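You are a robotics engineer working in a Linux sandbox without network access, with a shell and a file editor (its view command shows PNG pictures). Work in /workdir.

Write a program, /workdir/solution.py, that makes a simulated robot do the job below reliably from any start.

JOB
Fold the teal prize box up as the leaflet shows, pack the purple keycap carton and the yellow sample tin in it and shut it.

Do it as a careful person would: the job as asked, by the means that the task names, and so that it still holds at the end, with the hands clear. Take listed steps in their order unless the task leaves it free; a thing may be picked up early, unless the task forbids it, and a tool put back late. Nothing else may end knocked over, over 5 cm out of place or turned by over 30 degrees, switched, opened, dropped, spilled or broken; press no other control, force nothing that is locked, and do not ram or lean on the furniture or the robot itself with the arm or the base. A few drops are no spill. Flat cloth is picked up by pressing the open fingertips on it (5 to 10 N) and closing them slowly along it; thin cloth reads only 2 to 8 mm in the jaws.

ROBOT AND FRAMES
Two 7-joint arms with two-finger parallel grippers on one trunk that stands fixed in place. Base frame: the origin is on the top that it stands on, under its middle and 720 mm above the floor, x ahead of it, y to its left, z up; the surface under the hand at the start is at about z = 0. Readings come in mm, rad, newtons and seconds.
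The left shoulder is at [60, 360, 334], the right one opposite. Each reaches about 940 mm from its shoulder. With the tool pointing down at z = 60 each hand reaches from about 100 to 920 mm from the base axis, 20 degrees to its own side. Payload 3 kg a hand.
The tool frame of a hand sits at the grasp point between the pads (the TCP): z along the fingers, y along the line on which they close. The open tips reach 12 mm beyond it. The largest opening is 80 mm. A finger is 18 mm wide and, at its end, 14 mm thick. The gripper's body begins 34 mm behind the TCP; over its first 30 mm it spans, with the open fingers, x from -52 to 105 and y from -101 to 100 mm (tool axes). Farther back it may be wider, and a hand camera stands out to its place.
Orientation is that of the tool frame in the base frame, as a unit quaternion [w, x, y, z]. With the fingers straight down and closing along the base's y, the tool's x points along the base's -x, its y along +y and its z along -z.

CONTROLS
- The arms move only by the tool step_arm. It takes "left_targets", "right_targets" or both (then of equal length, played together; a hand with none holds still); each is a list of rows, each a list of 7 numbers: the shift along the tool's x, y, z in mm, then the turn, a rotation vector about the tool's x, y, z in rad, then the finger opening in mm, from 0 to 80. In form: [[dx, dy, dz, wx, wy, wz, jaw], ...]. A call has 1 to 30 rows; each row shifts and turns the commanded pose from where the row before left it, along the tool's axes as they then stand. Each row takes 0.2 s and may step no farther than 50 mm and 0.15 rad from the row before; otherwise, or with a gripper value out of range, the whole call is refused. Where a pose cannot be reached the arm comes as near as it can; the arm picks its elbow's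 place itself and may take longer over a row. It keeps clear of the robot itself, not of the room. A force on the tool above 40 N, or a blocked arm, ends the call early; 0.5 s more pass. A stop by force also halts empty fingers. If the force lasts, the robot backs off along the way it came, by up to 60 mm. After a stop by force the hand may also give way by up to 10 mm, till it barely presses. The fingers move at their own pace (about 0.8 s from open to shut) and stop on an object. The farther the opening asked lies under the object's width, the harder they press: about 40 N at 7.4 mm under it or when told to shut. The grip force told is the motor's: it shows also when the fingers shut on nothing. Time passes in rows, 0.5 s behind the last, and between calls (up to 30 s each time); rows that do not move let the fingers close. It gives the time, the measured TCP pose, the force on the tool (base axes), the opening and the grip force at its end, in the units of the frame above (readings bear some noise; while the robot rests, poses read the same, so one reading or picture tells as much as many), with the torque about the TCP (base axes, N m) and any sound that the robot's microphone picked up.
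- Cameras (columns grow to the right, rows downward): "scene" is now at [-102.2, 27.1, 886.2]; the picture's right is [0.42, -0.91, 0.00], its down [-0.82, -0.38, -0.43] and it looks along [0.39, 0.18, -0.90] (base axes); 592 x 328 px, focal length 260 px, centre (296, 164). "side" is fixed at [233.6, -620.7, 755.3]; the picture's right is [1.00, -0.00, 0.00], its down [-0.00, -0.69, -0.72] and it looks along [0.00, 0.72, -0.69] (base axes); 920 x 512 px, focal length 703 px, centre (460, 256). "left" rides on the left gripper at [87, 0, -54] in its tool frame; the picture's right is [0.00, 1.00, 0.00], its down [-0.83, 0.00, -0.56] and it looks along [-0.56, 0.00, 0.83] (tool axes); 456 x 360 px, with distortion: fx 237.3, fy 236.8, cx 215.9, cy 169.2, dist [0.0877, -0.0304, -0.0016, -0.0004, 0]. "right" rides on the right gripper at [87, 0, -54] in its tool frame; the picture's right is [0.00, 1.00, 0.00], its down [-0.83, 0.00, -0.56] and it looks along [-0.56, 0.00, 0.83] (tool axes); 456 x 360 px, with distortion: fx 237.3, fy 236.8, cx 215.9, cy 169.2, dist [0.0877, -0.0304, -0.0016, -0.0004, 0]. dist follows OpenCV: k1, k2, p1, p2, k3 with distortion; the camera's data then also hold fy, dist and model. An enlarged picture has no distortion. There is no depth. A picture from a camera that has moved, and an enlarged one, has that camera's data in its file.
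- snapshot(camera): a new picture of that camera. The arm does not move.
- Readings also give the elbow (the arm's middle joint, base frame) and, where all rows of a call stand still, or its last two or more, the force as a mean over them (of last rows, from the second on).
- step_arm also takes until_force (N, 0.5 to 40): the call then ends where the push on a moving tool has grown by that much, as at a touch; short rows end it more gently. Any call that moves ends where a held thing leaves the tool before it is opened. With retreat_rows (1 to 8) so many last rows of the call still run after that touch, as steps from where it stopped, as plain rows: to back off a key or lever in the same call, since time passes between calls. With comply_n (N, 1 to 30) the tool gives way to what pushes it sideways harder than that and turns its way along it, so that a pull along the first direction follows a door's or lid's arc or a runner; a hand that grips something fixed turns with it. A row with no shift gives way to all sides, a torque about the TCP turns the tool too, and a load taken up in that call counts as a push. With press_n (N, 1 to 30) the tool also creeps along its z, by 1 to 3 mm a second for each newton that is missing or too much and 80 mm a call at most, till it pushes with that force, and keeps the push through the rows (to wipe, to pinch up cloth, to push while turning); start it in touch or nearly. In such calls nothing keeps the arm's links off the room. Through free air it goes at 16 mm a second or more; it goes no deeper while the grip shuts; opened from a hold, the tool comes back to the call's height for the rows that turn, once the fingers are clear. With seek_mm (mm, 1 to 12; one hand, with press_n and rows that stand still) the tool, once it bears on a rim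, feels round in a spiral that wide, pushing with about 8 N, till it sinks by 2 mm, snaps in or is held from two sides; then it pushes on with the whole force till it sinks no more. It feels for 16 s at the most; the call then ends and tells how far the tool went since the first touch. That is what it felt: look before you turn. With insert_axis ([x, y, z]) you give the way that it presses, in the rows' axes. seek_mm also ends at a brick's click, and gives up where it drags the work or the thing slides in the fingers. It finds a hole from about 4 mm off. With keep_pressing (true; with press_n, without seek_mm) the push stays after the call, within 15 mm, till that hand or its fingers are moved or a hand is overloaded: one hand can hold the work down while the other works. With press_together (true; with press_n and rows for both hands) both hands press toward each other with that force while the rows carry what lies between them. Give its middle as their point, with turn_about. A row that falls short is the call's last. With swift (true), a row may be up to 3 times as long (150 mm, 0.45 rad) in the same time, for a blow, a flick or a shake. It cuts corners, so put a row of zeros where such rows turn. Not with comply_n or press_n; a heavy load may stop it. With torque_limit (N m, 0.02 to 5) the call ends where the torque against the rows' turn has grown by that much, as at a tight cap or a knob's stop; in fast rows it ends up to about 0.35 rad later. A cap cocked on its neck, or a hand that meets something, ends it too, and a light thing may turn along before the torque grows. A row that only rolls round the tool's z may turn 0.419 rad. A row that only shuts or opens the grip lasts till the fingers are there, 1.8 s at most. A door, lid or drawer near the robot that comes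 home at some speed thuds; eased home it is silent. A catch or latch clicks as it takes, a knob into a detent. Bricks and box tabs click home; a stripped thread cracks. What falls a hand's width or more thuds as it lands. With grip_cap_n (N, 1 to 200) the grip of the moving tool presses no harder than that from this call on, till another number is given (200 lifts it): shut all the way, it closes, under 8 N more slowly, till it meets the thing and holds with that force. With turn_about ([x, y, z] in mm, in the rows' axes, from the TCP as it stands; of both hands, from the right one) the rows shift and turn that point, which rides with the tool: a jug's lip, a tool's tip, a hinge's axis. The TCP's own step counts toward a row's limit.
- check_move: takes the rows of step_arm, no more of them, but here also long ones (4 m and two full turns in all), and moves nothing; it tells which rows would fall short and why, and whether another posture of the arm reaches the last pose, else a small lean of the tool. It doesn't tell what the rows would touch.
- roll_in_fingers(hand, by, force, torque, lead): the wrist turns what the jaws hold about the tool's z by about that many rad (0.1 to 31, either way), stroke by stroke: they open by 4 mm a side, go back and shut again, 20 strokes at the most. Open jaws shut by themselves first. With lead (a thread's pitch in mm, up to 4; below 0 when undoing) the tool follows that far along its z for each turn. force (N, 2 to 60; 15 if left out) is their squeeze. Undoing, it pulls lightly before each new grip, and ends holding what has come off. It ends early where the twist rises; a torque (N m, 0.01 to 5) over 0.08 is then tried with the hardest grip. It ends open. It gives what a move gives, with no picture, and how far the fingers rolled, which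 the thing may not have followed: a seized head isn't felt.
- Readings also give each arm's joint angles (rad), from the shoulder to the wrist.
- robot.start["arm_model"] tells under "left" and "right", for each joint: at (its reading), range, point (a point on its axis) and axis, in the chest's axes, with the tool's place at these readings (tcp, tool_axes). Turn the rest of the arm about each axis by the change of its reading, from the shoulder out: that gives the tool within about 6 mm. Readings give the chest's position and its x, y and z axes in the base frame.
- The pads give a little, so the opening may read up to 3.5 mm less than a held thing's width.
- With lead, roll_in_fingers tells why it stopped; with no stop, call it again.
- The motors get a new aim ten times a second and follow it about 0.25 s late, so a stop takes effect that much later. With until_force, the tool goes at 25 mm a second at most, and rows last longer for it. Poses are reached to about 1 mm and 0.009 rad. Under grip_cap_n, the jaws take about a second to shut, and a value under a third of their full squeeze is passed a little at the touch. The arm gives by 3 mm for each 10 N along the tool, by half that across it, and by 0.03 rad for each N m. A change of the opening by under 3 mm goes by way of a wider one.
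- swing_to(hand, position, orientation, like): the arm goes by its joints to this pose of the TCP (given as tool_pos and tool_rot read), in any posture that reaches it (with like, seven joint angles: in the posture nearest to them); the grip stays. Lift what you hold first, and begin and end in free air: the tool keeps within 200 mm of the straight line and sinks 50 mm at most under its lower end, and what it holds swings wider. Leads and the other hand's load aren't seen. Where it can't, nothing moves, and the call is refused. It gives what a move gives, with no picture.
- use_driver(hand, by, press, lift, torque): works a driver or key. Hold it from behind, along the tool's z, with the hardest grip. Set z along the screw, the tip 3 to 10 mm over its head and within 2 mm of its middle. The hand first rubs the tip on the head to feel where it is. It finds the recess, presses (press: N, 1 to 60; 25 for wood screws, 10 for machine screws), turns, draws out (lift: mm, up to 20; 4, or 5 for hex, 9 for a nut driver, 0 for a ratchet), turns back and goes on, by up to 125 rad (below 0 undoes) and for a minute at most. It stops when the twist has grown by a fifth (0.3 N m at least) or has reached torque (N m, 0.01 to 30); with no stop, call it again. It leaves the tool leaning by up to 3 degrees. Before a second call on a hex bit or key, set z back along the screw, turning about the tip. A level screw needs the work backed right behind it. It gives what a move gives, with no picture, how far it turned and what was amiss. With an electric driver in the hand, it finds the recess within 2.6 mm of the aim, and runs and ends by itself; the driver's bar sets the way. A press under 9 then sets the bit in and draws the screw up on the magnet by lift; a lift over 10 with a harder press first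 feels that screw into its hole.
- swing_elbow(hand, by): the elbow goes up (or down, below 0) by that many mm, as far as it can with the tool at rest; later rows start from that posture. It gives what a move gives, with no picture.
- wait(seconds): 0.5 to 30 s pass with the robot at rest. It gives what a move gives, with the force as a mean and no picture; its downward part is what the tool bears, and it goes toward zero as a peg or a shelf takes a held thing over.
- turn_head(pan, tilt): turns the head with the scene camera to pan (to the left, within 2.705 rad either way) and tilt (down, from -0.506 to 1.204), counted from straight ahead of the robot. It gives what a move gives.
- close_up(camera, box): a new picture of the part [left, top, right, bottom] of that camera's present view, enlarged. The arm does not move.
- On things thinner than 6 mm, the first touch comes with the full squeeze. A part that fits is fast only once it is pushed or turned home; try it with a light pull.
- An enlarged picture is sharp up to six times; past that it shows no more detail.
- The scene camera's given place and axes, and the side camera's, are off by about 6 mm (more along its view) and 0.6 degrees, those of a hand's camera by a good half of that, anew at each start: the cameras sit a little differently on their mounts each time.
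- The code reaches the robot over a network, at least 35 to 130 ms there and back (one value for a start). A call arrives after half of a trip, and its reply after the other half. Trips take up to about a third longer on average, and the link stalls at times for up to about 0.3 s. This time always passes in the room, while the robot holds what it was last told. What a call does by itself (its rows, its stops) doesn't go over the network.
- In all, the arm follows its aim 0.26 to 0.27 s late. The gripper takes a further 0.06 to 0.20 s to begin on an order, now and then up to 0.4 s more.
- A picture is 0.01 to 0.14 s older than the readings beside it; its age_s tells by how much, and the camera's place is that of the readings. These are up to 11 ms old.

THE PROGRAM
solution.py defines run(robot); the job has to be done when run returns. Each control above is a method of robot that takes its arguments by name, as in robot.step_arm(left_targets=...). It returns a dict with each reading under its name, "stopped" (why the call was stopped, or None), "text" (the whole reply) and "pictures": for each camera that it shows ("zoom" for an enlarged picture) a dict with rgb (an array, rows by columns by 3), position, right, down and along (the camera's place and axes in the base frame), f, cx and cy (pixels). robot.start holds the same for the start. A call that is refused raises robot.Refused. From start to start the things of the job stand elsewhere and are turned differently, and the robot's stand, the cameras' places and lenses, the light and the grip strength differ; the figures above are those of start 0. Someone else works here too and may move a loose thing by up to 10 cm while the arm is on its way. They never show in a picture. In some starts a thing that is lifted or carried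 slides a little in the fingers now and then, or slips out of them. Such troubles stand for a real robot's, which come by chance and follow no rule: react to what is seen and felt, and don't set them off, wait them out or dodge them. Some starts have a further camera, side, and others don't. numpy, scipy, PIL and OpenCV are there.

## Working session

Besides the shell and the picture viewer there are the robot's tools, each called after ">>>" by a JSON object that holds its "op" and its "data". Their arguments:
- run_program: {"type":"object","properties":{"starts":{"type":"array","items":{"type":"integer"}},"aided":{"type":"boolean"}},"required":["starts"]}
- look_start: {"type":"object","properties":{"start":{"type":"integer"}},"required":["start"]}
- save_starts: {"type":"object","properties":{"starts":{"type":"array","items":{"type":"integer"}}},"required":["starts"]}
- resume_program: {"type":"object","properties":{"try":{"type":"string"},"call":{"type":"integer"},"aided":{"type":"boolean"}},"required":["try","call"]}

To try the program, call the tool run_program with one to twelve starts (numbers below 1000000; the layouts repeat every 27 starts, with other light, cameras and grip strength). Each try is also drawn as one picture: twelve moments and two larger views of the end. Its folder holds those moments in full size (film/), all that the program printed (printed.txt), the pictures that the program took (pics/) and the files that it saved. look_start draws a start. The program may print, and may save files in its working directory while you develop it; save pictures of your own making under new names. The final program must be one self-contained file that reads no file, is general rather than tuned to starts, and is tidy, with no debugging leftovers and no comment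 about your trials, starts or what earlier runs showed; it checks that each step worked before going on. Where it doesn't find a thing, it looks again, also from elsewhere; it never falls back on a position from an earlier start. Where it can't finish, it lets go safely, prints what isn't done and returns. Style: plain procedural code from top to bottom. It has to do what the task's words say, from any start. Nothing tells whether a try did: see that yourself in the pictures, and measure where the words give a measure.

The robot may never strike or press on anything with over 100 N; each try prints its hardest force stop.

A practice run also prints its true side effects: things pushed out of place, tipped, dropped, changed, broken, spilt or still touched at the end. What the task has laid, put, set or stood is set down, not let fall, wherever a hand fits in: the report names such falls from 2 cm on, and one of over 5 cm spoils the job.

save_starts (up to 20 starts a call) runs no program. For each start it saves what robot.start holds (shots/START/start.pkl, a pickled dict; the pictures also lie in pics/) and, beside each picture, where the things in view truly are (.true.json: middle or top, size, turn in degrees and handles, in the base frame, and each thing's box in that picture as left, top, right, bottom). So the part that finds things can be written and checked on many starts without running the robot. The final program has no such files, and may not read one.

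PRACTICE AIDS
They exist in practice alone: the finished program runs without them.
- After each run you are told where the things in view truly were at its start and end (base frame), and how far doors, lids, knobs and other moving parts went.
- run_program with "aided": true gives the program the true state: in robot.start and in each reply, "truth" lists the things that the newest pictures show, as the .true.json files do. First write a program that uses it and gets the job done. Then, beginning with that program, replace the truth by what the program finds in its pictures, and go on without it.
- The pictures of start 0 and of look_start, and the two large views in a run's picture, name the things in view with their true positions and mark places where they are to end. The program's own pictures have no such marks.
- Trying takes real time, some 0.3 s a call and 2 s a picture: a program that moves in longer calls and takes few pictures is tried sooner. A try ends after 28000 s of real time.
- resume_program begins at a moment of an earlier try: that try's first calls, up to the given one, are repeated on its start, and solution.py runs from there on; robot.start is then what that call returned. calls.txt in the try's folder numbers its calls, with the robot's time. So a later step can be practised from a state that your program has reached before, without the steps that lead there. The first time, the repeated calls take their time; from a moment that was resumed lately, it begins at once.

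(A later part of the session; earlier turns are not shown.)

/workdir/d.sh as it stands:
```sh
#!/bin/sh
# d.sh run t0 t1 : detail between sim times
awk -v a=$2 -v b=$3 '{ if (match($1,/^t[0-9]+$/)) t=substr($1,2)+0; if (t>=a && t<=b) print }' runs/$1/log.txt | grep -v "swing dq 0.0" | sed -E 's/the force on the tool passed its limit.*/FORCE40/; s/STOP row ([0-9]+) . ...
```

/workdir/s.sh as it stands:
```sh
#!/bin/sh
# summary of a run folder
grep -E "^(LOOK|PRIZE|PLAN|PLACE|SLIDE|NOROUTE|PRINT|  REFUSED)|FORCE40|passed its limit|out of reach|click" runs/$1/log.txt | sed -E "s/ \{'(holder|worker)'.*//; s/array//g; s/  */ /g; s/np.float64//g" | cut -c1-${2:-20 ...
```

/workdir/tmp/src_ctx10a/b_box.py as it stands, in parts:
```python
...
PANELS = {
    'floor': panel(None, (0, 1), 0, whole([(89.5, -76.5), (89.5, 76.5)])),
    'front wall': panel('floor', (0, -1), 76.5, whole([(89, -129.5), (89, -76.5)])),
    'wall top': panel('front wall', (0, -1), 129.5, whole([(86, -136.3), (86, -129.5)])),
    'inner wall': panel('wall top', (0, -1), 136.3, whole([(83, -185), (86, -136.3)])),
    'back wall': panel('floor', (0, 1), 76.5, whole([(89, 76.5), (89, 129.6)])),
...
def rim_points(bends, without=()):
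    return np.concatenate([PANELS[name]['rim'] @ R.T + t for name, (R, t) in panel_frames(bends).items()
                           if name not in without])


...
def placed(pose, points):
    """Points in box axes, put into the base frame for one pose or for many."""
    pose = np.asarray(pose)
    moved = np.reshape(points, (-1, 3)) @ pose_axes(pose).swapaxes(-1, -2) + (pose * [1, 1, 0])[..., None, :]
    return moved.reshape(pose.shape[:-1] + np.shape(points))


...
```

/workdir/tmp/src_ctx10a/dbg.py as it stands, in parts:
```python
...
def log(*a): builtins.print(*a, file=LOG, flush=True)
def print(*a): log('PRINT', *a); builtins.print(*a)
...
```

View /workdir/runs/074_start5/film.png

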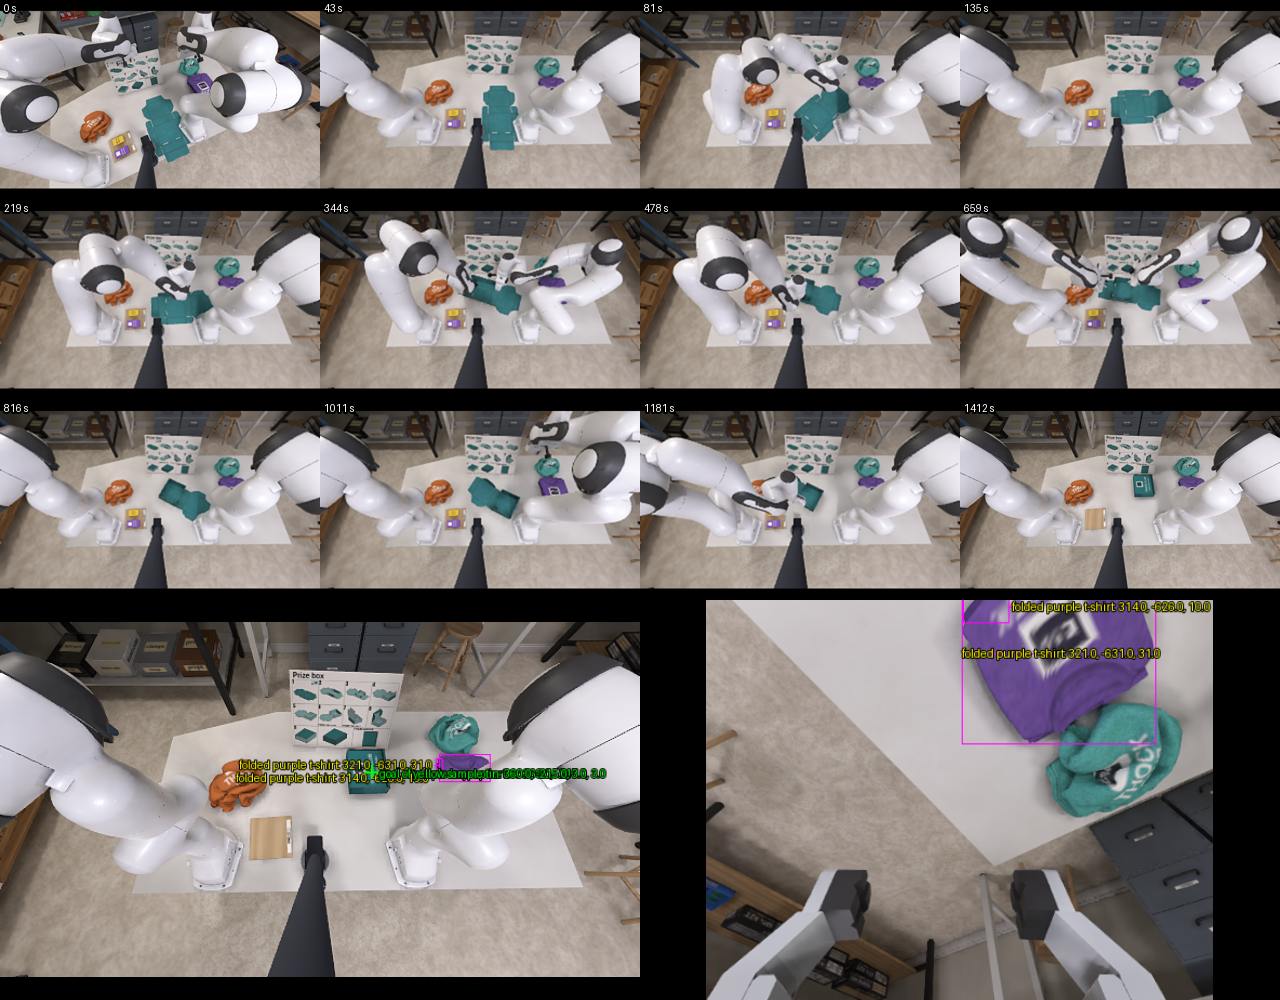

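```bash
cd /workdir; ./s.sh 074_start9 170 | grep -v "LOOK.*hover" | tail -32
```

```text
LOOK 8 park pic 21 share 0.98 len 3080 moved [0.3 1.2 0.3] err [ 1.4 -0.1 -0.3] {'LS': (84, 84, 82.2)}
PLACE [ 280. -140. -180.] score 20 effort 185 room 21 free 1362
SLIDE left right side 6 [ 280. -140. -180.]
PRINT sliding the box: the left hand did not get hold of the card
LOOK 10 park pic 23 share 0.70 len 1792 moved [-19.1 0.7 -1.3] err [17.6 -1.6 0.4] 
LOOK 11 park pic 23 share 0.84 len 1736 moved [-19.1 0.7 -1.3] err [17.7 -1.6 0.4] {'LS': (56, 57, 82.0)}
PLACE [260. -60. 120.] score 18 effort 202 room 27 free 1185
SLIDE left right side 9 [ 260. -60. -240.]
LOOK 13 park pic 25 share 0.71 len 1428 moved [-12.5 6.4 -0.3] err [ 1.1 2. -0.3] 
LOOK 14 park pic 25 share 0.90 len 1414 moved [-12.8 7.8 -0.3] err [ 0.8 3.4 -0.3] {'LS': (84, 84, 81.7)}
PLAN left front ear 20 t 306.7 [259.7 -75. 119.7]
LOOK 16 park pic 30 share 0.91 len 2100 moved [-0.8 -1.3 -0.1] err [ 1. -0.6 -0.4] {'LFE': (88, 88, 84.1)}
PLACE [ 260. -160. -180.] score 20 effort 233 room 40 free 1393
SLIDE left left side 7 [ 260. -160. 180.]
LOOK 18 park pic 32 share 0.85 len 1274 moved [ 0.6 -0.9 0.2] err [ 0.6 -0.9 0.2] 
PLAN left back ear 17 t 407.7 [ 259.6 -159.4 180.1]
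NOROUTE right [[-1.12, -0.3, -0.02, 2.2, -0.01, 1.25, -0.49], [-0.81, -0.48, 2.0, 2.46, 0.48, 0.79, -0.79], [0.48, 0.99, 0.84, 1.49, -0.67, 1.04, -0.12]]
NOROUTE right [[-0.81, -0.49, 1.99, 2.46, 0.49, 0.79, -0.8], [-1.15, -0.3, 0.0, 2.2, 0.0, 1.25, -0.5], [0.51, 0.97, 0.8, 1.5, -0.62, 1.02, -0.14]]
LOOK 20 park pic 37 share 0.92 len 2310 moved [-0. -0.3 -0. ] err [ 0.3 -1.1 0.2] {'LBE': (84, 84, 84.5)}
PLAN right front ear 15 t 479.3 [ 259.6 -159. 180.2]
LOOK 22 park pic 42 share 0.88 len 2436 moved [-3.4 -1.1 -0.7] err [ 1. -1.1 0.5] {'RFE': (85, 85, 84.1)}
PLACE [ 300. -120. 150.] score 19 effort 124 room 30 free 1576
SLIDE left left side 4 [ 300. -120. 150.]
LOOK 24 park pic 44 share 0.91 len 1316 moved [ 1.6 -0.7 0.2] err [ 1.2 -2.1 0.2] 
PLAN right back ear 16 t 566.3 [ 299.3 -119.1 150.1]
LOOK 26 park pic 49 share 0.94 len 2758 moved [-0.3 -0.8 0.2] err [ 1.3 -0.4 0.5] {'RBE': (85, 85, 83.6)}
PLACE [ 260. -280. 30.] score 16 effort 482 room 40 free 1874
SLIDE left right side 13 [ 260. -280. 30.]
PRINT sliding the box: the left hand did not get hold of the card
LOOK 28 park pic 51 share 0.48 len 1848 moved [-18.8 -0.9 -0.8] err [18.2 -2.4 -0.3] 
LOOK 29 park pic 51 share 0.97 len 1386 moved [-36.3 -0.2 -0.3] err [ 0.7 -1.8 0.3] {'RS': (56, 52, 46.6)}
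PRINT Not finished, since there is no place where the arms could work on the box. Not done: right side, front wall, inner wall, back wall, left lid wing, right lid wing, 
```

```bash
cd /workdir && ./s.sh 074_start9 170 | head -14; awk '/^PLAN right side/{on=1} on{print} /^PLAN left side/{if(on)exit}' runs/074_start9/log.txt | grep -v "swing dq 0.0" | sed -E 's/array//g; s/  */ /g' | cut -c1-260 | head -40
```

```text
PLACE [ 260. -200. 130.] score 15 effort 414 room 20 free 4102
SLIDE left [-116. -102. 3.] 6 [ 240. -220. -190.]
LOOK 1 hover pic 8 share 1.00 len 378 moved [ 1. -2.3 -0.3] err [ 2.8 -2.5 -0.4] 
LOOK 2 park pic 9 share 1.00 len 1036 moved [-11.6 5.5 5.9] err [ 0.7 -1.5 -0.1] 
SLIDE left [ 116. -102. 3.] 6 [ 260. -200. -230.]
LOOK 3 hover pic 10 share 1.00 len 518 moved [ 0.9 -0.6 0.2] err [ 1.5 -2.2 0.1] 
LOOK 4 park pic 11 share 0.98 len 1204 moved [-7.9 2.3 3.9] err [ 0.8 0.1 -0.1] 
PLAN right side 17 t 122.0 [ 263.3 -207.5 -226.1]
LOOK 5 hover pic 13 share 1.00 len 1344 moved [ 1.2 -1.3 0.1] err [ 2.1 -1.2 0. ] 
 t162 l [83.1 0.3 44.2] e [0. 0. 0.] F [1.6 0.3 1.2] j 0.1 STOP row 23 (right hand): the force on the tool passed its limit 
PRINT right side: the left hand was stopped or fell short
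LOOK 6 park pic 16 share 0.96 len 2856 moved [-14.8 0.1 -0.6] err [ 1.5 -0.9 0.4] {'RS': (68, 67, 61.4)}
PLAN left side 11 t 174.2 [ 273.6 -217.3 -226.6]
LOOK 7 hover pic 18 share 1.00 len 1876 moved [0.4 0.8 0.1] err [ 1.9 -0.1 0.5] 
PLAN right side 17 t 122.0 [ 263.3 -207.5 -226.1] {'holder': ('right', ([-76., 0., 0.]), ([0.7, 0. , 0.7]), ([ 0.7, 0. , -0.7])), 'worker': ('left', ([157., 0., 0.]), ([1., 0., 0.]), ([ 0., 0., -1.]))}
 t134 r [-85. 0.1 105.2] e [-0.3 0.1 0.2] F [-0.8 -0.3 0.4] j 76.0 
 t136 l [157.2 0. 104.8] e [ 0.1 0. -0.2] F [ 0.5 0.5 -0.4] j 0.1 
LOOK 5 hover pic 13 share 1.00 len 1344 moved [ 1.2 -1.3 0.1] err [ 2.1 -1.2 0. ] 
 t137 r [-84.9 0.6 41.1] e [-0.2 0.6 -0.7] F [ 0.1 -0.4 0.9] j 76.0 
 t139 r [-84.3 1.5 21.2] e [ 0.4 1.5 -0.6] F [0.1 0.5 0.3] j 76.0 
 t141 r [-85.3 0.6 18.1] e [-0.7 0.6 0. ] F [ 0.5 -0.2 1.2] j 76.0 STOP row 8 (right hand): the force on the tool changed by as muc 
 t143 r [-85.3 0.7 17.6] e [-0.6 0.7 0. ] F [ 2.3 2.2 26.2] j 75.9 
 t144 l [157.5 1.2 35. ] e [ 0.4 1.2 -0.2] F [-0.6 0.3 -0.6] j 0.1 
 t145 l [156.9 0.3 14.5] e [-0.2 0.3 -0.7] F [ 0.1 0.8 -0.2] j 0.1 
 t146 l [156.5 0.2 13.4] e [0.4 0.2 0. ] F [-0.4 -0.6 0.5] j 0.1 
 t149 l [150.4 0.2 13.8] e [-0. 0.2 0.4] F [0.5 0.1 0.7] j 0.1 STOP row 9 (left hand): the force on the tool changed by as much 
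 edge error -0.704179109764274
 t150 l [148.5 0.8 12.6] e [ 4.6 0.8 -0.1] F [12.8 0.2 1. ] j 0.1 
 t153 l [131.3 0.3 50.3] e [2.9 0.3 1.4] F [9.8 0.1 4.5] j 0.1 
 > lifted LS=2 RS=44 @[[267, -210, 2], 134, 0] 
 t155 l [155.2 -0.8 35.8] e [-0.3 -0.8 -0.2] F [-0.3 0.7 0. ] j 0.1 
 > rest LS=2 RS=17 @[[267, -210, 2], 134, 0] 
 t157 l [150.6 -0.6 20.9] e [ 0.6 -0.6 -0.1] F [ 0.3 0.6 -0.6] j 0.1 
 t162 l [83.1 0.3 44.2] e [0. 0. 0.] F [1.6 0.3 1.2] j 0.1 STOP row 23 (right hand): the force on the tool passed its limit 
PRINT right side: the left hand was stopped or fell short
 t163 l [ 84.3 1.6 102.4] e [ 1.2 1.2 -2.6] F [-0.8 0.1 -0.4] j 0.1 
 t164 r [-88.8 1. 104.5] e [ 0.7 1.1 -0.5] F [-0.3 -0. 0.1] j 76.0 
LOOK 6 park pic 16 share 0.96 len 2856 moved [-14.8 0.1 -0.6] err [ 1.5 -0.9 0.4] {'RS': (68, 67, 61.4)}
PLAN left side 11 t 174.2 [ 273.6 -217.3 -226.6] {'holder': ('left', ([54., 0., 0.]), ([ 1. , 0. , -0.3]), ([-0.3, 0. , -1. ])), 'worker': ('right', ([-157., 0., 0.]), ([-1., 0., 0.]), ([ 0., 0., -1.]))}
```

```bash
cd /workdir && ./s.sh 074_start0 130 | grep -v "LOOK.*hover" | sed -E 's/ pic [0-9]+//; s/ moved \[[^]]*\]//; s/the force on the tool passed its limit/F40/' | grep -v "^LOOK.*share \(0.[89]\|1\).*\] $" | head -120
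```

```text
PLACE [280. 320. 90.] score 15 effort 242 room 41 free 5041
SLIDE right [-116. 102. 3.] 6 [265. 300. 100.]
SLIDE left [-116. -102. 3.] 3 [280. 320. 90.]
SLIDE left [-116. -102. 3.] 2 [280. 320. 90.]
SLIDE left [-116. -102. 3.] 2 [280. 320. 90.]
SLIDE left [-116. -102. 3.] 2 [280. 320. 90.]
PLAN left side 5 t 178.2 [274.1 314.3 94.1]
LOOK 12 park share 0.74 len 2506 err [ 0.8 -0.7 0.2] {'LS': (84, 84, 81.0)}
LOOK 13 park share 0.74 len 2408 err [ 0.9 -0.7 0.2] {'LBE': (7, 7, -0.8)}
PLACE [340. 260. -90.] score 8 effort 943 room 5 free 3046
SLIDE right left side 10 [225. 395. 180.]
SLIDE right left side 5 [220. 400. 210.]
SLIDE left left side 10 [340. 260. -90.]
PLAN right side 8 t 328.5 [340.8 260.6 -90.1]
LOOK 21 park share 0.81 len 3388 err [-1.1 0.2 0.1] {'RS': (81, 82, 80.4)}
PLACE [260. 180. -20.] score 22 effort 286 room 22 free 1549
SLIDE right right side 8 [260. 180. -20.]
PLAN right back ear 21 t 429.3 [259.3 181.3 -20.2]
LOOK 25 park share 0.91 len 2492 err [-0.6 -0.1 -0.3] {'RBE': (85, 85, 83.6)}
PLAN right front ear 17 t 485.5 [259.4 182. -20.3]
LOOK 27 park share 0.92 len 2786 err [-0.2 0.7 0. ] {'RFE': (85, 85, 83.6)}
PLACE [260. 180. 140.] score 22 effort 688 room 41 free 1803
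SLIDE right right side 13 [240. 220. 100.]
PLAN left back ear 20 t 577.4 [239.9 219.9 99.7]
LOOK 31 park share 0.91 len 2240 err [ 0.9 0.9 -0. ] {'LBE': (85, 85, 84.4)}
PLAN left front ear 10 t 633.9 [241.3 220. 99.9]
LOOK 33 park share 0.92 len 2394 err [ 0.3 0.7 -0.2] {'LFE': (85, 85, 84.4)}
PLACE [280. 200. 150.] score 15 effort 190 room 27 free 2178
SLIDE right left side 6 [280. 200. 150.]
PLAN front wall 12 t 726.9 [279.8 200.3 149.7]
LOOK 37 park share 0.90 len 2940 err [ 1. 1.3 -0.2] {'FW': (23, 22, 20.7)}
PLACE [340. 220. -50.] score 19 effort 750 room 25 free 1827
SLIDE right left side 14 [280. 280. 20.]
SLIDE right right side 8 [340. 220. -50.]
PLAN inner wall 19 t 842.5 [340. 222.1 -50.1]
 t900 r [ 56.4 -62.5 21.9] e [-3.6 1.5 0. ] F [ 1.6 -14.7 25. ] j 26.4 ['heard: click, click']
LOOK 43 park share 0.82 len 2814 err [-0.4 0.2 -0.2] {'FW': (90, 89, 89.5), 'WT': (90, 90, 87.4), 'IW':
PLACE [220. 160. -60.] score 20 effort 163 room 25 free 3121
SLIDE left right side 6 [220. 160. -60.]
PLAN back wall 15 t 943.7 [220.3 161.4 -60. ]
LOOK 47 park share 0.97 len 2758 err [-2.6 -0.2 -0.1] {'BW': (24, 27, 25.9)}
PLACE [ 240. 380. -160.] score 20 effort 987 room 7 free 1275
SLIDE right right side 12 [ 260. 375. -140.]
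 t999 r [-66.6 72.5 46.4] e [0. 0. 0.] F [ 0.5 0.4 -0.7] j 2.4 STOP row 21 (right hand): F40 
PRINT sliding the box: the right hand was stopped or fell short
PLACE [ 260. 380. -130.] score 17 effort 168 room 7 free 1275
SLIDE left left side 2 [ 260. 380. -130.]
SLIDE left left side 2 [ 260. 380. -130.]
SLIDE left left side 2 [ 260. 380. -130.]
SLIDE left left side 2 [ 260. 380. -130.]
SLIDE left left side 2 [ 260. 380. -130.]
SLIDE left left side 2 [ 260. 380. -130.]
SLIDE left left side 2 [ 260. 380. -130.]
SLIDE left left side 2 [ 260. 380. -130.]
SLIDE left left side 2 [ 260. 380. -130.]
SLIDE left left side 2 [ 260. 380. -130.]
SLIDE left left side 2 [ 260. 380. -130.]
SLIDE left left side 2 [ 260. 380. -130.]
SLIDE left left side 2 [ 260. 380. -130.]
 t1245 l [-89.9 1.6 47.2] e [0. 0. 0.] F [ 0.7 -0.5 -0.3] j 30.0 ["left hand out of reach, approached as far as the arm can: row 1
PRINT sliding the box: the left hand was stopped or fell short
PLACE [ 40. 160. -130.] score 21 effort 1436 room 7 free 1275
SLIDE right right side 17 [ 60. 175. -92.5]
LOOK 77 park share 0.05 len 1484 err [ 48.6 -67.8 40.7] 
SLIDE right left side 5 [ 40. 160. -130.]
 t1298 r [-56.2 32.7 49.8] e [0. 0. 0.] F [0.5 3.5 1. ] j 2.2 STOP row 6 (right hand): F40 
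PRINT sliding the box: the right hand was stopped or fell short
PLACE [ 60. 160. -130.] score 20 effort 386 room 10 free 1275
SLIDE right left side 3 [ 60. 160. -130.]
 t1328 r [-77.6 34.2 47.3] e [0. 0. 0.] F [ 1.1 0.4 -0.5] j 2.8 STOP row 4 (right hand): F40 
PRINT sliding the box: the right hand was stopped or fell short
PLACE [ 80. 180. -150.] score 13 effort 412 room 4 free 1275
SLIDE right left side 3 [ 80. 180. -150.]
PLACE [ 240. 380. -160.] score 20 effort 1065 room 7 free 1275
SLIDE right left side 20 [ 240. 380. -160.]
LOOK 86 park share 0.47 len 1162 err [-1.1 1.3 -1.1] 
LOOK 87 park share 0.95 len 1148 err [-0.3 -0.4 0.3] {'BW': (14, 11, 12.5)}
PLAN left lid wing 20 t 1405.6 [ 247.2 387.5 -162.7]
LOOK 89 park share 0.98 len 2548 err [ 1.1 -0.9 0.2] {'LLW': (96, 98, 95.6)}
PLACE [ 260. 380. -140.] score 19 effort 531 room 5 free 1431
SLIDE left front wall 4 [ 260. 380. -140.]
PLAN lid flap 13 t 1506.4 [ 277.7 378.6 -133.4]
LOOK 93 park share 0.73 len 2212 err [-1.7 -0.6 -0.6] {'LF': (16, 20, 58.6)}
LOOK 94 park share 0.74 len 2184 err [-1.8 -0.8 -0.5] {'LLW': (98, 100, 95.0)}
PLAN lid flap 11 t 1569.3 [ 277.3 378.3 -133.4]
PRINT lid flap: the right hand felt nothing where it should have
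LOOK 96 park share 0.84 len 2226 err [-1.3 -0.9 -0.3] {'LF': (24, 28, 58.5)}
PLACE [ 260. 380. -150.] score 19 effort 275 room 7 free 1454
SLIDE left left side 3 [ 260. 380. -150.]
 t1631 l [-90.5 3.1 47.1] e [0. 0. 0.] F [-0.3 -1. 0. ] j 29.9 ["left hand out of reach, approached as far as the arm can: row 1 (
PRINT sliding the box: the left hand was stopped or fell short
LOOK 98 park share 0.28 len 1302 err [ -0.7 -15.3 -11.2] 
LOOK 99 park share 0.34 len 3234 err [-2.1 39.7 0.2] 
LOOK 100 park share 0.55 len 3584 err [-2. 26.7 -0.1] {'LF': (98, 98, 58.5)}
LOOK 101 park share 0.70 len 11326 err [-1.5 -0.4 -0.4] 
LOOK 102 park share 0.83 len 11522 err [-1.3 -0.6 -0.3] {'LF': (63, 63, 58.5)}
PLACE [240. 140. -50.] score 9 effort 638 room 29 free 1583
SLIDE right right side 14 [240. 140. -50.]
PLACE [240. 140. -50.] score 9 effort 1 room 29 free 1583
SLIDE left right side 2 [240. 140. -50.]
PLACE [ 260. 360. -130.] score 13 effort 527 room 10 free 1583
SLIDE right right side 12 [ 260. 360. -130.]
SLIDE left left side 2 [ 260. 360. -130.]
SLIDE left left side 2 [ 260. 360. -130.]
SLIDE left left side 2 [ 260. 360. -130.]
SLIDE left left side 2 [ 260. 360. -130.]
SLIDE left left side 2 [ 260. 360. -130.]
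SLIDE left left side 2 [ 260. 360. -130.]
SLIDE left left side 2 [ 260. 360. -130.]
SLIDE left left side 2 [ 260. 360. -130.]
SLIDE left left side 2 [ 260. 360. -130.]
SLIDE left left side 2 [ 260. 360. -130.]
SLIDE left left side 2 [ 260. 360. -130.]
SLIDE left left side 2 [ 260. 360. -130.]
SLIDE left left side 2 [ 260. 360. -130.]
SLIDE left left side 2 [ 260. 360. -130.]
SLIDE left left side 2 [ 260. 360. -130.]
SLIDE left left side 2 [ 260. 360. -130.]
SLIDE left left side 2 [ 260. 360. -130.]
SLIDE left left side 2 [ 260. 360. -130.]
```

View /workdir/runs/074_start0/film.png

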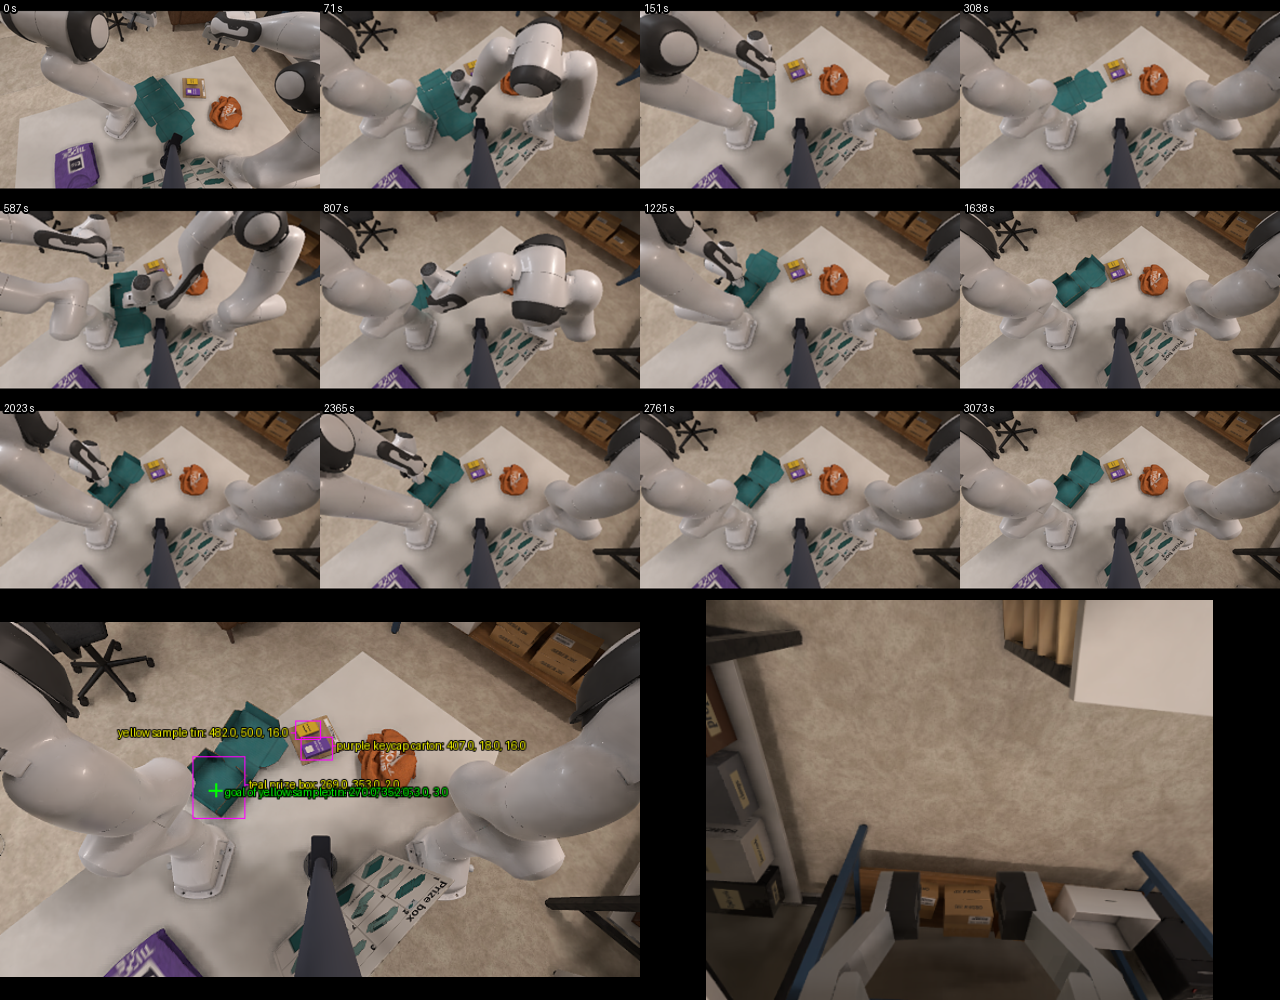

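```bash
cd /workdir && ./d.sh 074_start0 975 1060 200 | sed -E 's/ (LBE|RBE|LFE|RFE|IW|WT|FW|LLW|RLW)=-?[0-9]+//g' | head -60; cat tmp/draw.py | head -40
```

```text
LOOK 47 park pic 78 share 0.97 len 2758 moved [-3.3 0.6 -0.3] err [-2.6 -0.2 -0.1] {'BW': (24, 27, 25.9)}
PLACE [ 240. 380. -160.] score 20 effort 987 room 7 free 1275
SLIDE right right side 12 [ 260. 375. -140.]
 t989 r [ 88.9 40.1 105. ] e [-0.6 0.1 0. ] F [-0.5 0.4 0.1] j 40.5 
LOOK 48 hover pic 79 share 0.95 len 518 moved [-0.1 5.5 -1.1] err [-1.6 5. -1. ] 
 t991 r [90.3 50.5 66.3] e [ 0.8 0.7 -1.1] F [-0.5 -0.3 -0.1] j 40.5 
 t992 r [90. 40.5 45.4] e [ 0.5 0.5 -0.1] F [0.1 0.2 0.5] j 40.5 
 t994 r [90. 40.5 45.5] e [0.5 0.5 0. ] F [-0.4 -0. -0.4] j 2.4 
 > pinched BW=26 LS=90 L=-1 RS=90 @[[219, 164, 2], -60, 0] 
 t999 r [-66.6 72.5 46.4] e [0. 0. 0.] F [ 0.5 0.4 -0.7] j 2.4 STOP row 21 FORCE40
PRINT sliding the box: the right hand was stopped or fell short
 t1000 r [88.8 40.2 46.2] e [-0.5 0.4 -0.2] F [-0. 0.5 -0.4] j 43.9 
 t1001 r [ 90.6 40.4 133.3] e [ 1.3 0.6 -0.6] F [-0.5 0.5 0.4] j 43.9 
LOOK 49 park pic 80 share 0.97 len 1414 moved [-2.2 -0.1 -1. ] err [-2.3 -0.4 -0.7] 
PLACE [ 260. 380. -130.] score 17 effort 168 room 7 free 1275
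SLIDE left left side 2 [ 260. 380. -130.]
 t1017 l [-90. -0.1 105.1] e [-0.5 -0.1 0.1] F [0.1 0.8 0.6] j 39.6 
LOOK 50 hover pic 81 share 0.96 len 994 moved [ 5.7 -1.4 0.4] err [ 4.2 -1.7 0. ] 
 t1018 l [-88.9 9.8 68. ] e [0.6 0.1 0.6] F [-0.6 0. -0.9] j 39.6 
 t1020 l [-90.2 0.5 46.3] e [-0.7 0.5 0.8] F [-0.2 0.6 0.6] j 39.6 
 t1022 l [-90.1 0.6 46.3] e [-0.6 0.6 0.8] F [-0.8 -0.9 0.6] j 2.4 
 > pinched BW=19 LS=90 L=-2 RS=90 @[[277, 352, 2], -131, 0] 
 t1023 l [-102.2 -30.7 46.7] e [-1.5 1.3 1.2] F [2.6 4.4 0.8] j 3.6 
 t1025 l [-91.3 1.7 46.8] e [-1.8 1.7 1.3] F [-0.4 0.7 -0.7] j 30.2 
 t1026 l [-89.7 -1.5 104.9] e [-0.2 -1.5 -0.1] F [-0.3 0. 0. ] j 30.2 
 > let go BW=20 LS=90 L=-2 RS=90 @[[273, 371, 2], -122, 0] 
LOOK 51 park pic 82 share 0.95 len 1372 moved [-4. 14.8 7.3] err [-2.7 -0.6 -0.7] 
SLIDE left left side 2 [ 260. 380. -130.]
 t1035 l [-89.7 0.3 105.4] e [-0.2 0.3 0.4] F [ 0.1 -0. 0.1] j 40.2 
LOOK 52 hover pic 83 share 0.97 len 994 moved [ 7.1 -0.9 0.8] err [ 4.4 -1.6 0.1] 
 t1036 l [-89.4 10.7 67.3] e [ 0.1 1. -0.1] F [-1. 0.2 -1.2] j 40.2 
 t1038 l [-90. -0.2 45.4] e [-0.5 -0.2 -0.1] F [0.3 0.2 0.3] j 40.2 
 t1040 l [-90. -0. 45.] e [-0.5 -0. -0.5] F [-0.2 -0.6 0.5] j 2.8 
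 > pinched BW=20 LS=90 L=-2 RS=90 @[[273, 371, 2], -122, 0] 
 t1041 l [-90.9 -1.9 45.4] e [-0.7 0.8 -0.1] F [1.8 3.3 0.4] j 3.7 
 t1043 l [-90.3 0.4 45.4] e [-0.8 0.4 -0.1] F [ 0.2 -0.7 0.3] j 30.3 
 t1044 l [-90.8 -0.5 105.2] e [-1.3 -0.5 0.2] F [ 0.4 -0. 0.3] j 30.3 
 > let go BW=20 LS=90 L=-2 RS=90 @[[272, 371, 2], -122, 0] 
LOOK 53 park pic 84 share 0.94 len 1372 moved [-3.3 14.3 7.1] err [-2.6 -0.3 -0.9] 
SLIDE left left side 2 [ 260. 380. -130.]
 t1053 l [-89.9 0. 105.1] e [-0.4 0. 0.1] F [ 1.2 -0. -0.2] j 40.4 
LOOK 54 hover pic 85 share 0.96 len 994 moved [ 7.4 -1.3 0.8] err [ 4.8 -1.7 -0.1] 
 t1054 l [-89.6 9.4 67.5] e [-0.1 -0.3 0.1] F [ 0.4 -0.4 -0.5] j 40.4 
 t1056 l [-89.8 -0.6 45.9] e [-0.3 -0.6 0.4] F [-0.3 -0.4 0.6] j 40.4 
 t1058 l [-89.8 -0.4 45.9] e [-0.3 -0.4 0.4] F [-0.4 0. 0.3] j 2.3 
 > pinched BW=20 LS=90 L=-2 RS=90 @[[272, 370, 2], -122, 0] 
 t1059 l [-90.7 -0.9 46. ] e [0.3 1.3 0.5] F [2.3 3.3 1.2] j 3.9 
import pickle,os,sys
os.chdir('/workdir/tmp'); G={}; exec(open('/workdir/solution.py').read(),G); globals().update({k:v for k,v in G.items() if k!='print' and not k.startswith('__')})
ROOMS=pickle.load(open('/workdir/tmp/rooms.pkl','rb'))
def load(s):
    state.update(pickle.loads(pickle.dumps(ROOMS[s]))); state.update(held=None,random=np.random.default_rng(0)); update_map()
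def px(p): p=np.asarray(p); return np.stack([(900-p[...,1])*.4,(950-p[...,0])*.4],-1).round().astype('i4')
def canvas():
    im=np.full(SHAPE[:2]+(3,),90,'u1'); im[state['table top']]=200; im[state['heights']>0]=(60,60,220); im[state['heights']>150]=(0,0,120); im[state['stand']<0]=(30,30,30)
    im=cv2.resize(im[::-1,::-1],None,fx=4,fy=4,interpolation=0)
    for n,p in state['prizes'].items():
        h=PRIZES[n]['size']/2; cv2.fillPoly(im,[px(placed(p,np.array([[a*h[0],b*h[1],0] for a,b in((1,1),(1,-1),(-1,-1),(-1,1))])))],(200,0,150) if 'purple' in n else (0,220,220))
    for y in(360,-360): cv2.circle(im,tuple(px([60,y]).tolist()),int(267*.4),(0,150,0),1)
    return im
def drawbox(im,pose,bends,c):
    for name,(R,t) in panel_frames(bends).items(): cv2.polylines(im,[px(placed(pose,PANELS[name]['outline']@R.T+t))],True,c,1)
```

```bash
cd /workdir && cat > tmp/near.py <<'E'
import re,glob,sys,os
exec(open('/workdir/tmp/draw.py').read())
SH={''.join(w[0] for w in n.split()).upper():n for n in PANELS}
rows=[]
for f in sorted(glob.glob('/workdir/runs/0[3-9]*/log.txt')):
    for l in open(f):
        m=re.search(r'> (.*?) ((?:[A-Z]+=-?\d+ ?)*)@\[\[(-?\d+), (-?\d+), (-?\d+)\], (-?\d+), (\S+)\]',l)
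        if not m or int(m[5])>3: continue
        b={SH[k]:float(v) for k,v in re.findall(r'([A-Z]+)=(-?\d+)',m[2]) if k in SH}
        pose=np.array([float(m[3]),float(m[4]),np.radians(float(m[6]))])
        P=placed(pose,rim_points(b)); P=P[P[:,2]>12]
        if not len(P): continue
        for nm,c in (('L',(60,360)),('R',(60,-360)),('P',(0,0))):
            d=np.linalg.norm(P[:,:2]-c,axis=1); i=d.argmin()
            if d[i]<(135 if nm!='P' else 110): rows.append((nm,round(d[i]),round(np.degrees(np.arctan2(*(P[i,:2]-c)[::-1]))),round(P[i,2]),f.split('/')[3],m[1],pose[:2].tolist(),m[6]))
seen=set()
for r in sorted(rows):
    k=(r[0],r[4],r[1]//4,r[2]//15)
    if k not in seen: seen.add(k); print(*r)
E
python3 tmp/near.py | head -50; ./d.sh 074_start0 1262 1330 200 | sed -E 's/ (LBE|RBE|LFE|RFE|IW|WT|FW|LLW|RLW)=-?[0-9]+//g' | grep -v "^ t.*j 4[0-9]"
```

```text
L 98 20 54 074_start0 let go [247.0, 387.0] -163
L 100 2 54 074_start0 let go [277.0, 377.0] -133
L 101 -80 56 062_start23 done [337.0, 184.0] 102
L 101 -15 54 074_start0 pinched [270.0, 369.0] -122
L 102 -24 54 063_start0 pinched [242.0, 280.0] 160
L 102 -21 54 074_start0 let go [269.0, 352.0] -125
L 104 -59 54 074_start0 let go [88.0, 168.0] -150
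L 104 -47 54 061_start2 pinched [243.0, 250.0] -156
L 104 -44 55 074_start0 let go [133.0, 173.0] -133
L 104 -24 54 074_start0 pinched [268.0, 349.0] -124
L 104 -14 54 074_start0 let go [273.0, 370.0] -122
L 105 -80 56 062_start23 pinched [338.0, 180.0] 102
L 105 -65 28 074_start0 pinched [94.0, 148.0] -136
L 105 -59 54 062_start23 let go [218.0, 242.0] -150
L 105 -45 54 061_start2 let go [246.0, 252.0] -156
L 108 -59 55 062_start23 pinched [217.0, 239.0] -149
L 109 -32 54 074_start0 done [242.0, 219.0] 100
L 110 -24 54 063_start0 let go [279.0, 281.0] 20
L 111 -33 41 063_start0 done [317.0, 304.0] 55
L 112 -23 54 074_start0 pinched [280.0, 282.0] 20
L 113 -24 14 063_start0 peak [317.0, 305.0] 55
L 114 -48 13 063_start0 rest [317.0, 305.0] 55
L 114 -47 15 062_start23 let go [159.0, 161.0] -120
L 116 -50 15 062_start23 pinched [160.0, 157.0] -118
L 123 -104 17 062_start0 pinched [185.0, 206.0] 43
L 128 -105 16 062_start0 let go [183.0, 203.0] 43
L 130 -12 54 063_start0 pinched [279.0, 283.0] -10
L 130 -12 54 064_start0 pinched [279.0, 283.0] -10
L 130 -12 54 065_start0 pinched [279.0, 283.0] -10
L 130 -12 54 069_start0 pinched [279.0, 283.0] -10
L 130 -12 54 071_start0 pinched [279.0, 283.0] -10
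L 130 -12 54 072_start0 pinched [279.0, 284.0] -10
L 131 -12 54 066_start0 end [280.0, 283.0] -10
L 131 -12 54 067_start0 end [280.0, 283.0] -10
L 131 -12 54 068_start0 end [280.0, 283.0] -10
L 131 -12 54 073_start0 pinched [280.0, 283.0] -10
L 132 -40 31 074_start23 peak [220.0, 143.0] -131
L 132 -14 54 064_start0 50 [279.0, 289.0] -12
L 132 -12 54 063_start0 let go [280.0, 282.0] -10
L 132 -12 54 065_start0 52 [278.0, 291.0] -14
P 24 18 94 062_start23 29 [276.0, 27.0] 122
P 25 14 95 062_start23 let go [276.0, 28.0] 120
P 28 9 93 062_start23 1 [280.0, 27.0] 120
P 29 -31 99 062_start23 pinched [282.0, 30.0] 119
P 29 18 91 062_start23 light [282.0, 28.0] 119
P 31 -1 76 062_start23 let go [332.0, 42.0] 98
P 32 -2 76 062_start23 pinched [333.0, 41.0] 98
P 46 -1 42 054_start23 SEE [200.0, -40.0] -70
P 46 35 34 074_start23 done [358.0, 44.0] 81
P 49 41 24 074_start23 pinched [359.0, 44.0] 80
 t1264 r [ 89.5 39.8 104.8] e [ 0. -0.2 -0.2] F [ 1.2 0.9 -1.3] j 39.5 
LOOK 76 hover pic 107 share 1.00 len 420 moved [2.7 3.9 1. ] err [0.5 4.2 0.1] 
 t1265 r [89.6 49.7 66.4] e [ 0.1 -0.1 -1. ] F [ 0.6 -0.6 -0.4] j 39.5 
 t1266 r [89.9 39.4 45.6] e [ 0.4 -0.6 0.1] F [ 0.5 0.2 -0.5] j 39.5 
 t1268 r [90. 39.4 45.6] e [ 0.5 -0.6 0.1] F [-0.5 0. 0.5] j 2.6 
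 > pinched BW=22 LS=90 L=-2 RS=90 @[[274, 371, 2], -123, 0] 
 t1274 r [334. 8.5 47.3] e [-4. 4.5 1.8] F [-4.5 10.2 2.3] j 15.4 
 t1275 r [88.1 40.1 46.1] e [-1.4 0.1 0.6] F [-1.2 -0.1 0. ] j 29.9 
 t1276 r [ 88.4 39.7 105.3] e [-1.1 -0.3 0.3] F [-0.8 -0.7 -0.6] j 29.9 
 > let go BW=10 LS=90 L=-2 RS=91 @[[133, 173, 2], -133, 0] 
LOOK 77 park pic 108 share 0.05 len 1484 moved [ -8.3 -10.2 0.2] err [ 48.6 -67.8 40.7] 
LOOK 78 park pic 109 share 0.86 len 4606 moved [ -4.4 69.4 -41.4] err [-0.1 -4.9 -0.9] 
SLIDE right left side 5 [ 40. 160. -130.]
LOOK 79 hover pic 110 share 0.87 len 532 moved [1.7 7.9 2.2] err [1.7 3. 1.4] 
 t1296 r [-89.9 39.7 47.1] e [-0.4 -0.3 1.6] F [ 0.3 -0.8 0.5] j 2.2 
 > pinched BW=11 LS=90 L=-2 RS=91 @[[133, 171, 2], -132, 0] 
 t1298 r [-56.2 32.7 49.8] e [0. 0. 0.] F [0.5 3.5 1. ] j 2.2 STOP row 6 FORCE40
PRINT sliding the box: the right hand was stopped or fell short
LOOK 80 park pic 111 share 0.89 len 1596 moved [ 0.1 -0.3 -0.9] err [ 0.2 -2.4 -1.1] 
PLACE [ 60. 160. -130.] score 20 effort 386 room 10 free 1275
SLIDE right left side 3 [ 60. 160. -130.]
 t1323 r [-89.4 40.7 105. ] e [0.1 0.7 0. ] F [ 0.4 0.3 -0.8] j 39.9 
LOOK 81 hover pic 112 share 0.95 len 518 moved [-0.7 7. 0.5] err [-0.4 4.7 -0.3] 
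 t1324 r [-89.1 50.3 67.9] e [0.4 0.6 0.5] F [0.5 1.5 0.1] j 39.9 
 t1325 r [-89.8 40.1 45.5] e [-0.3 0.1 0. ] F [0.5 0.4 0.3] j 39.9 
 t1327 r [-89.9 40.1 45.4] e [-0.4 0.1 -0.1] F [-0.4 0.2 -0.7] j 2.8 
 > pinched BW=13 LS=90 L=-2 RS=91 @[[103, 165, 2], -142, 0] 
 t1328 r [-77.6 34.2 47.3] e [0. 0. 0.] F [ 1.1 0.4 -0.5] j 2.8 STOP row 4 FORCE40
PRINT sliding the box: the right hand was stopped or fell short
```

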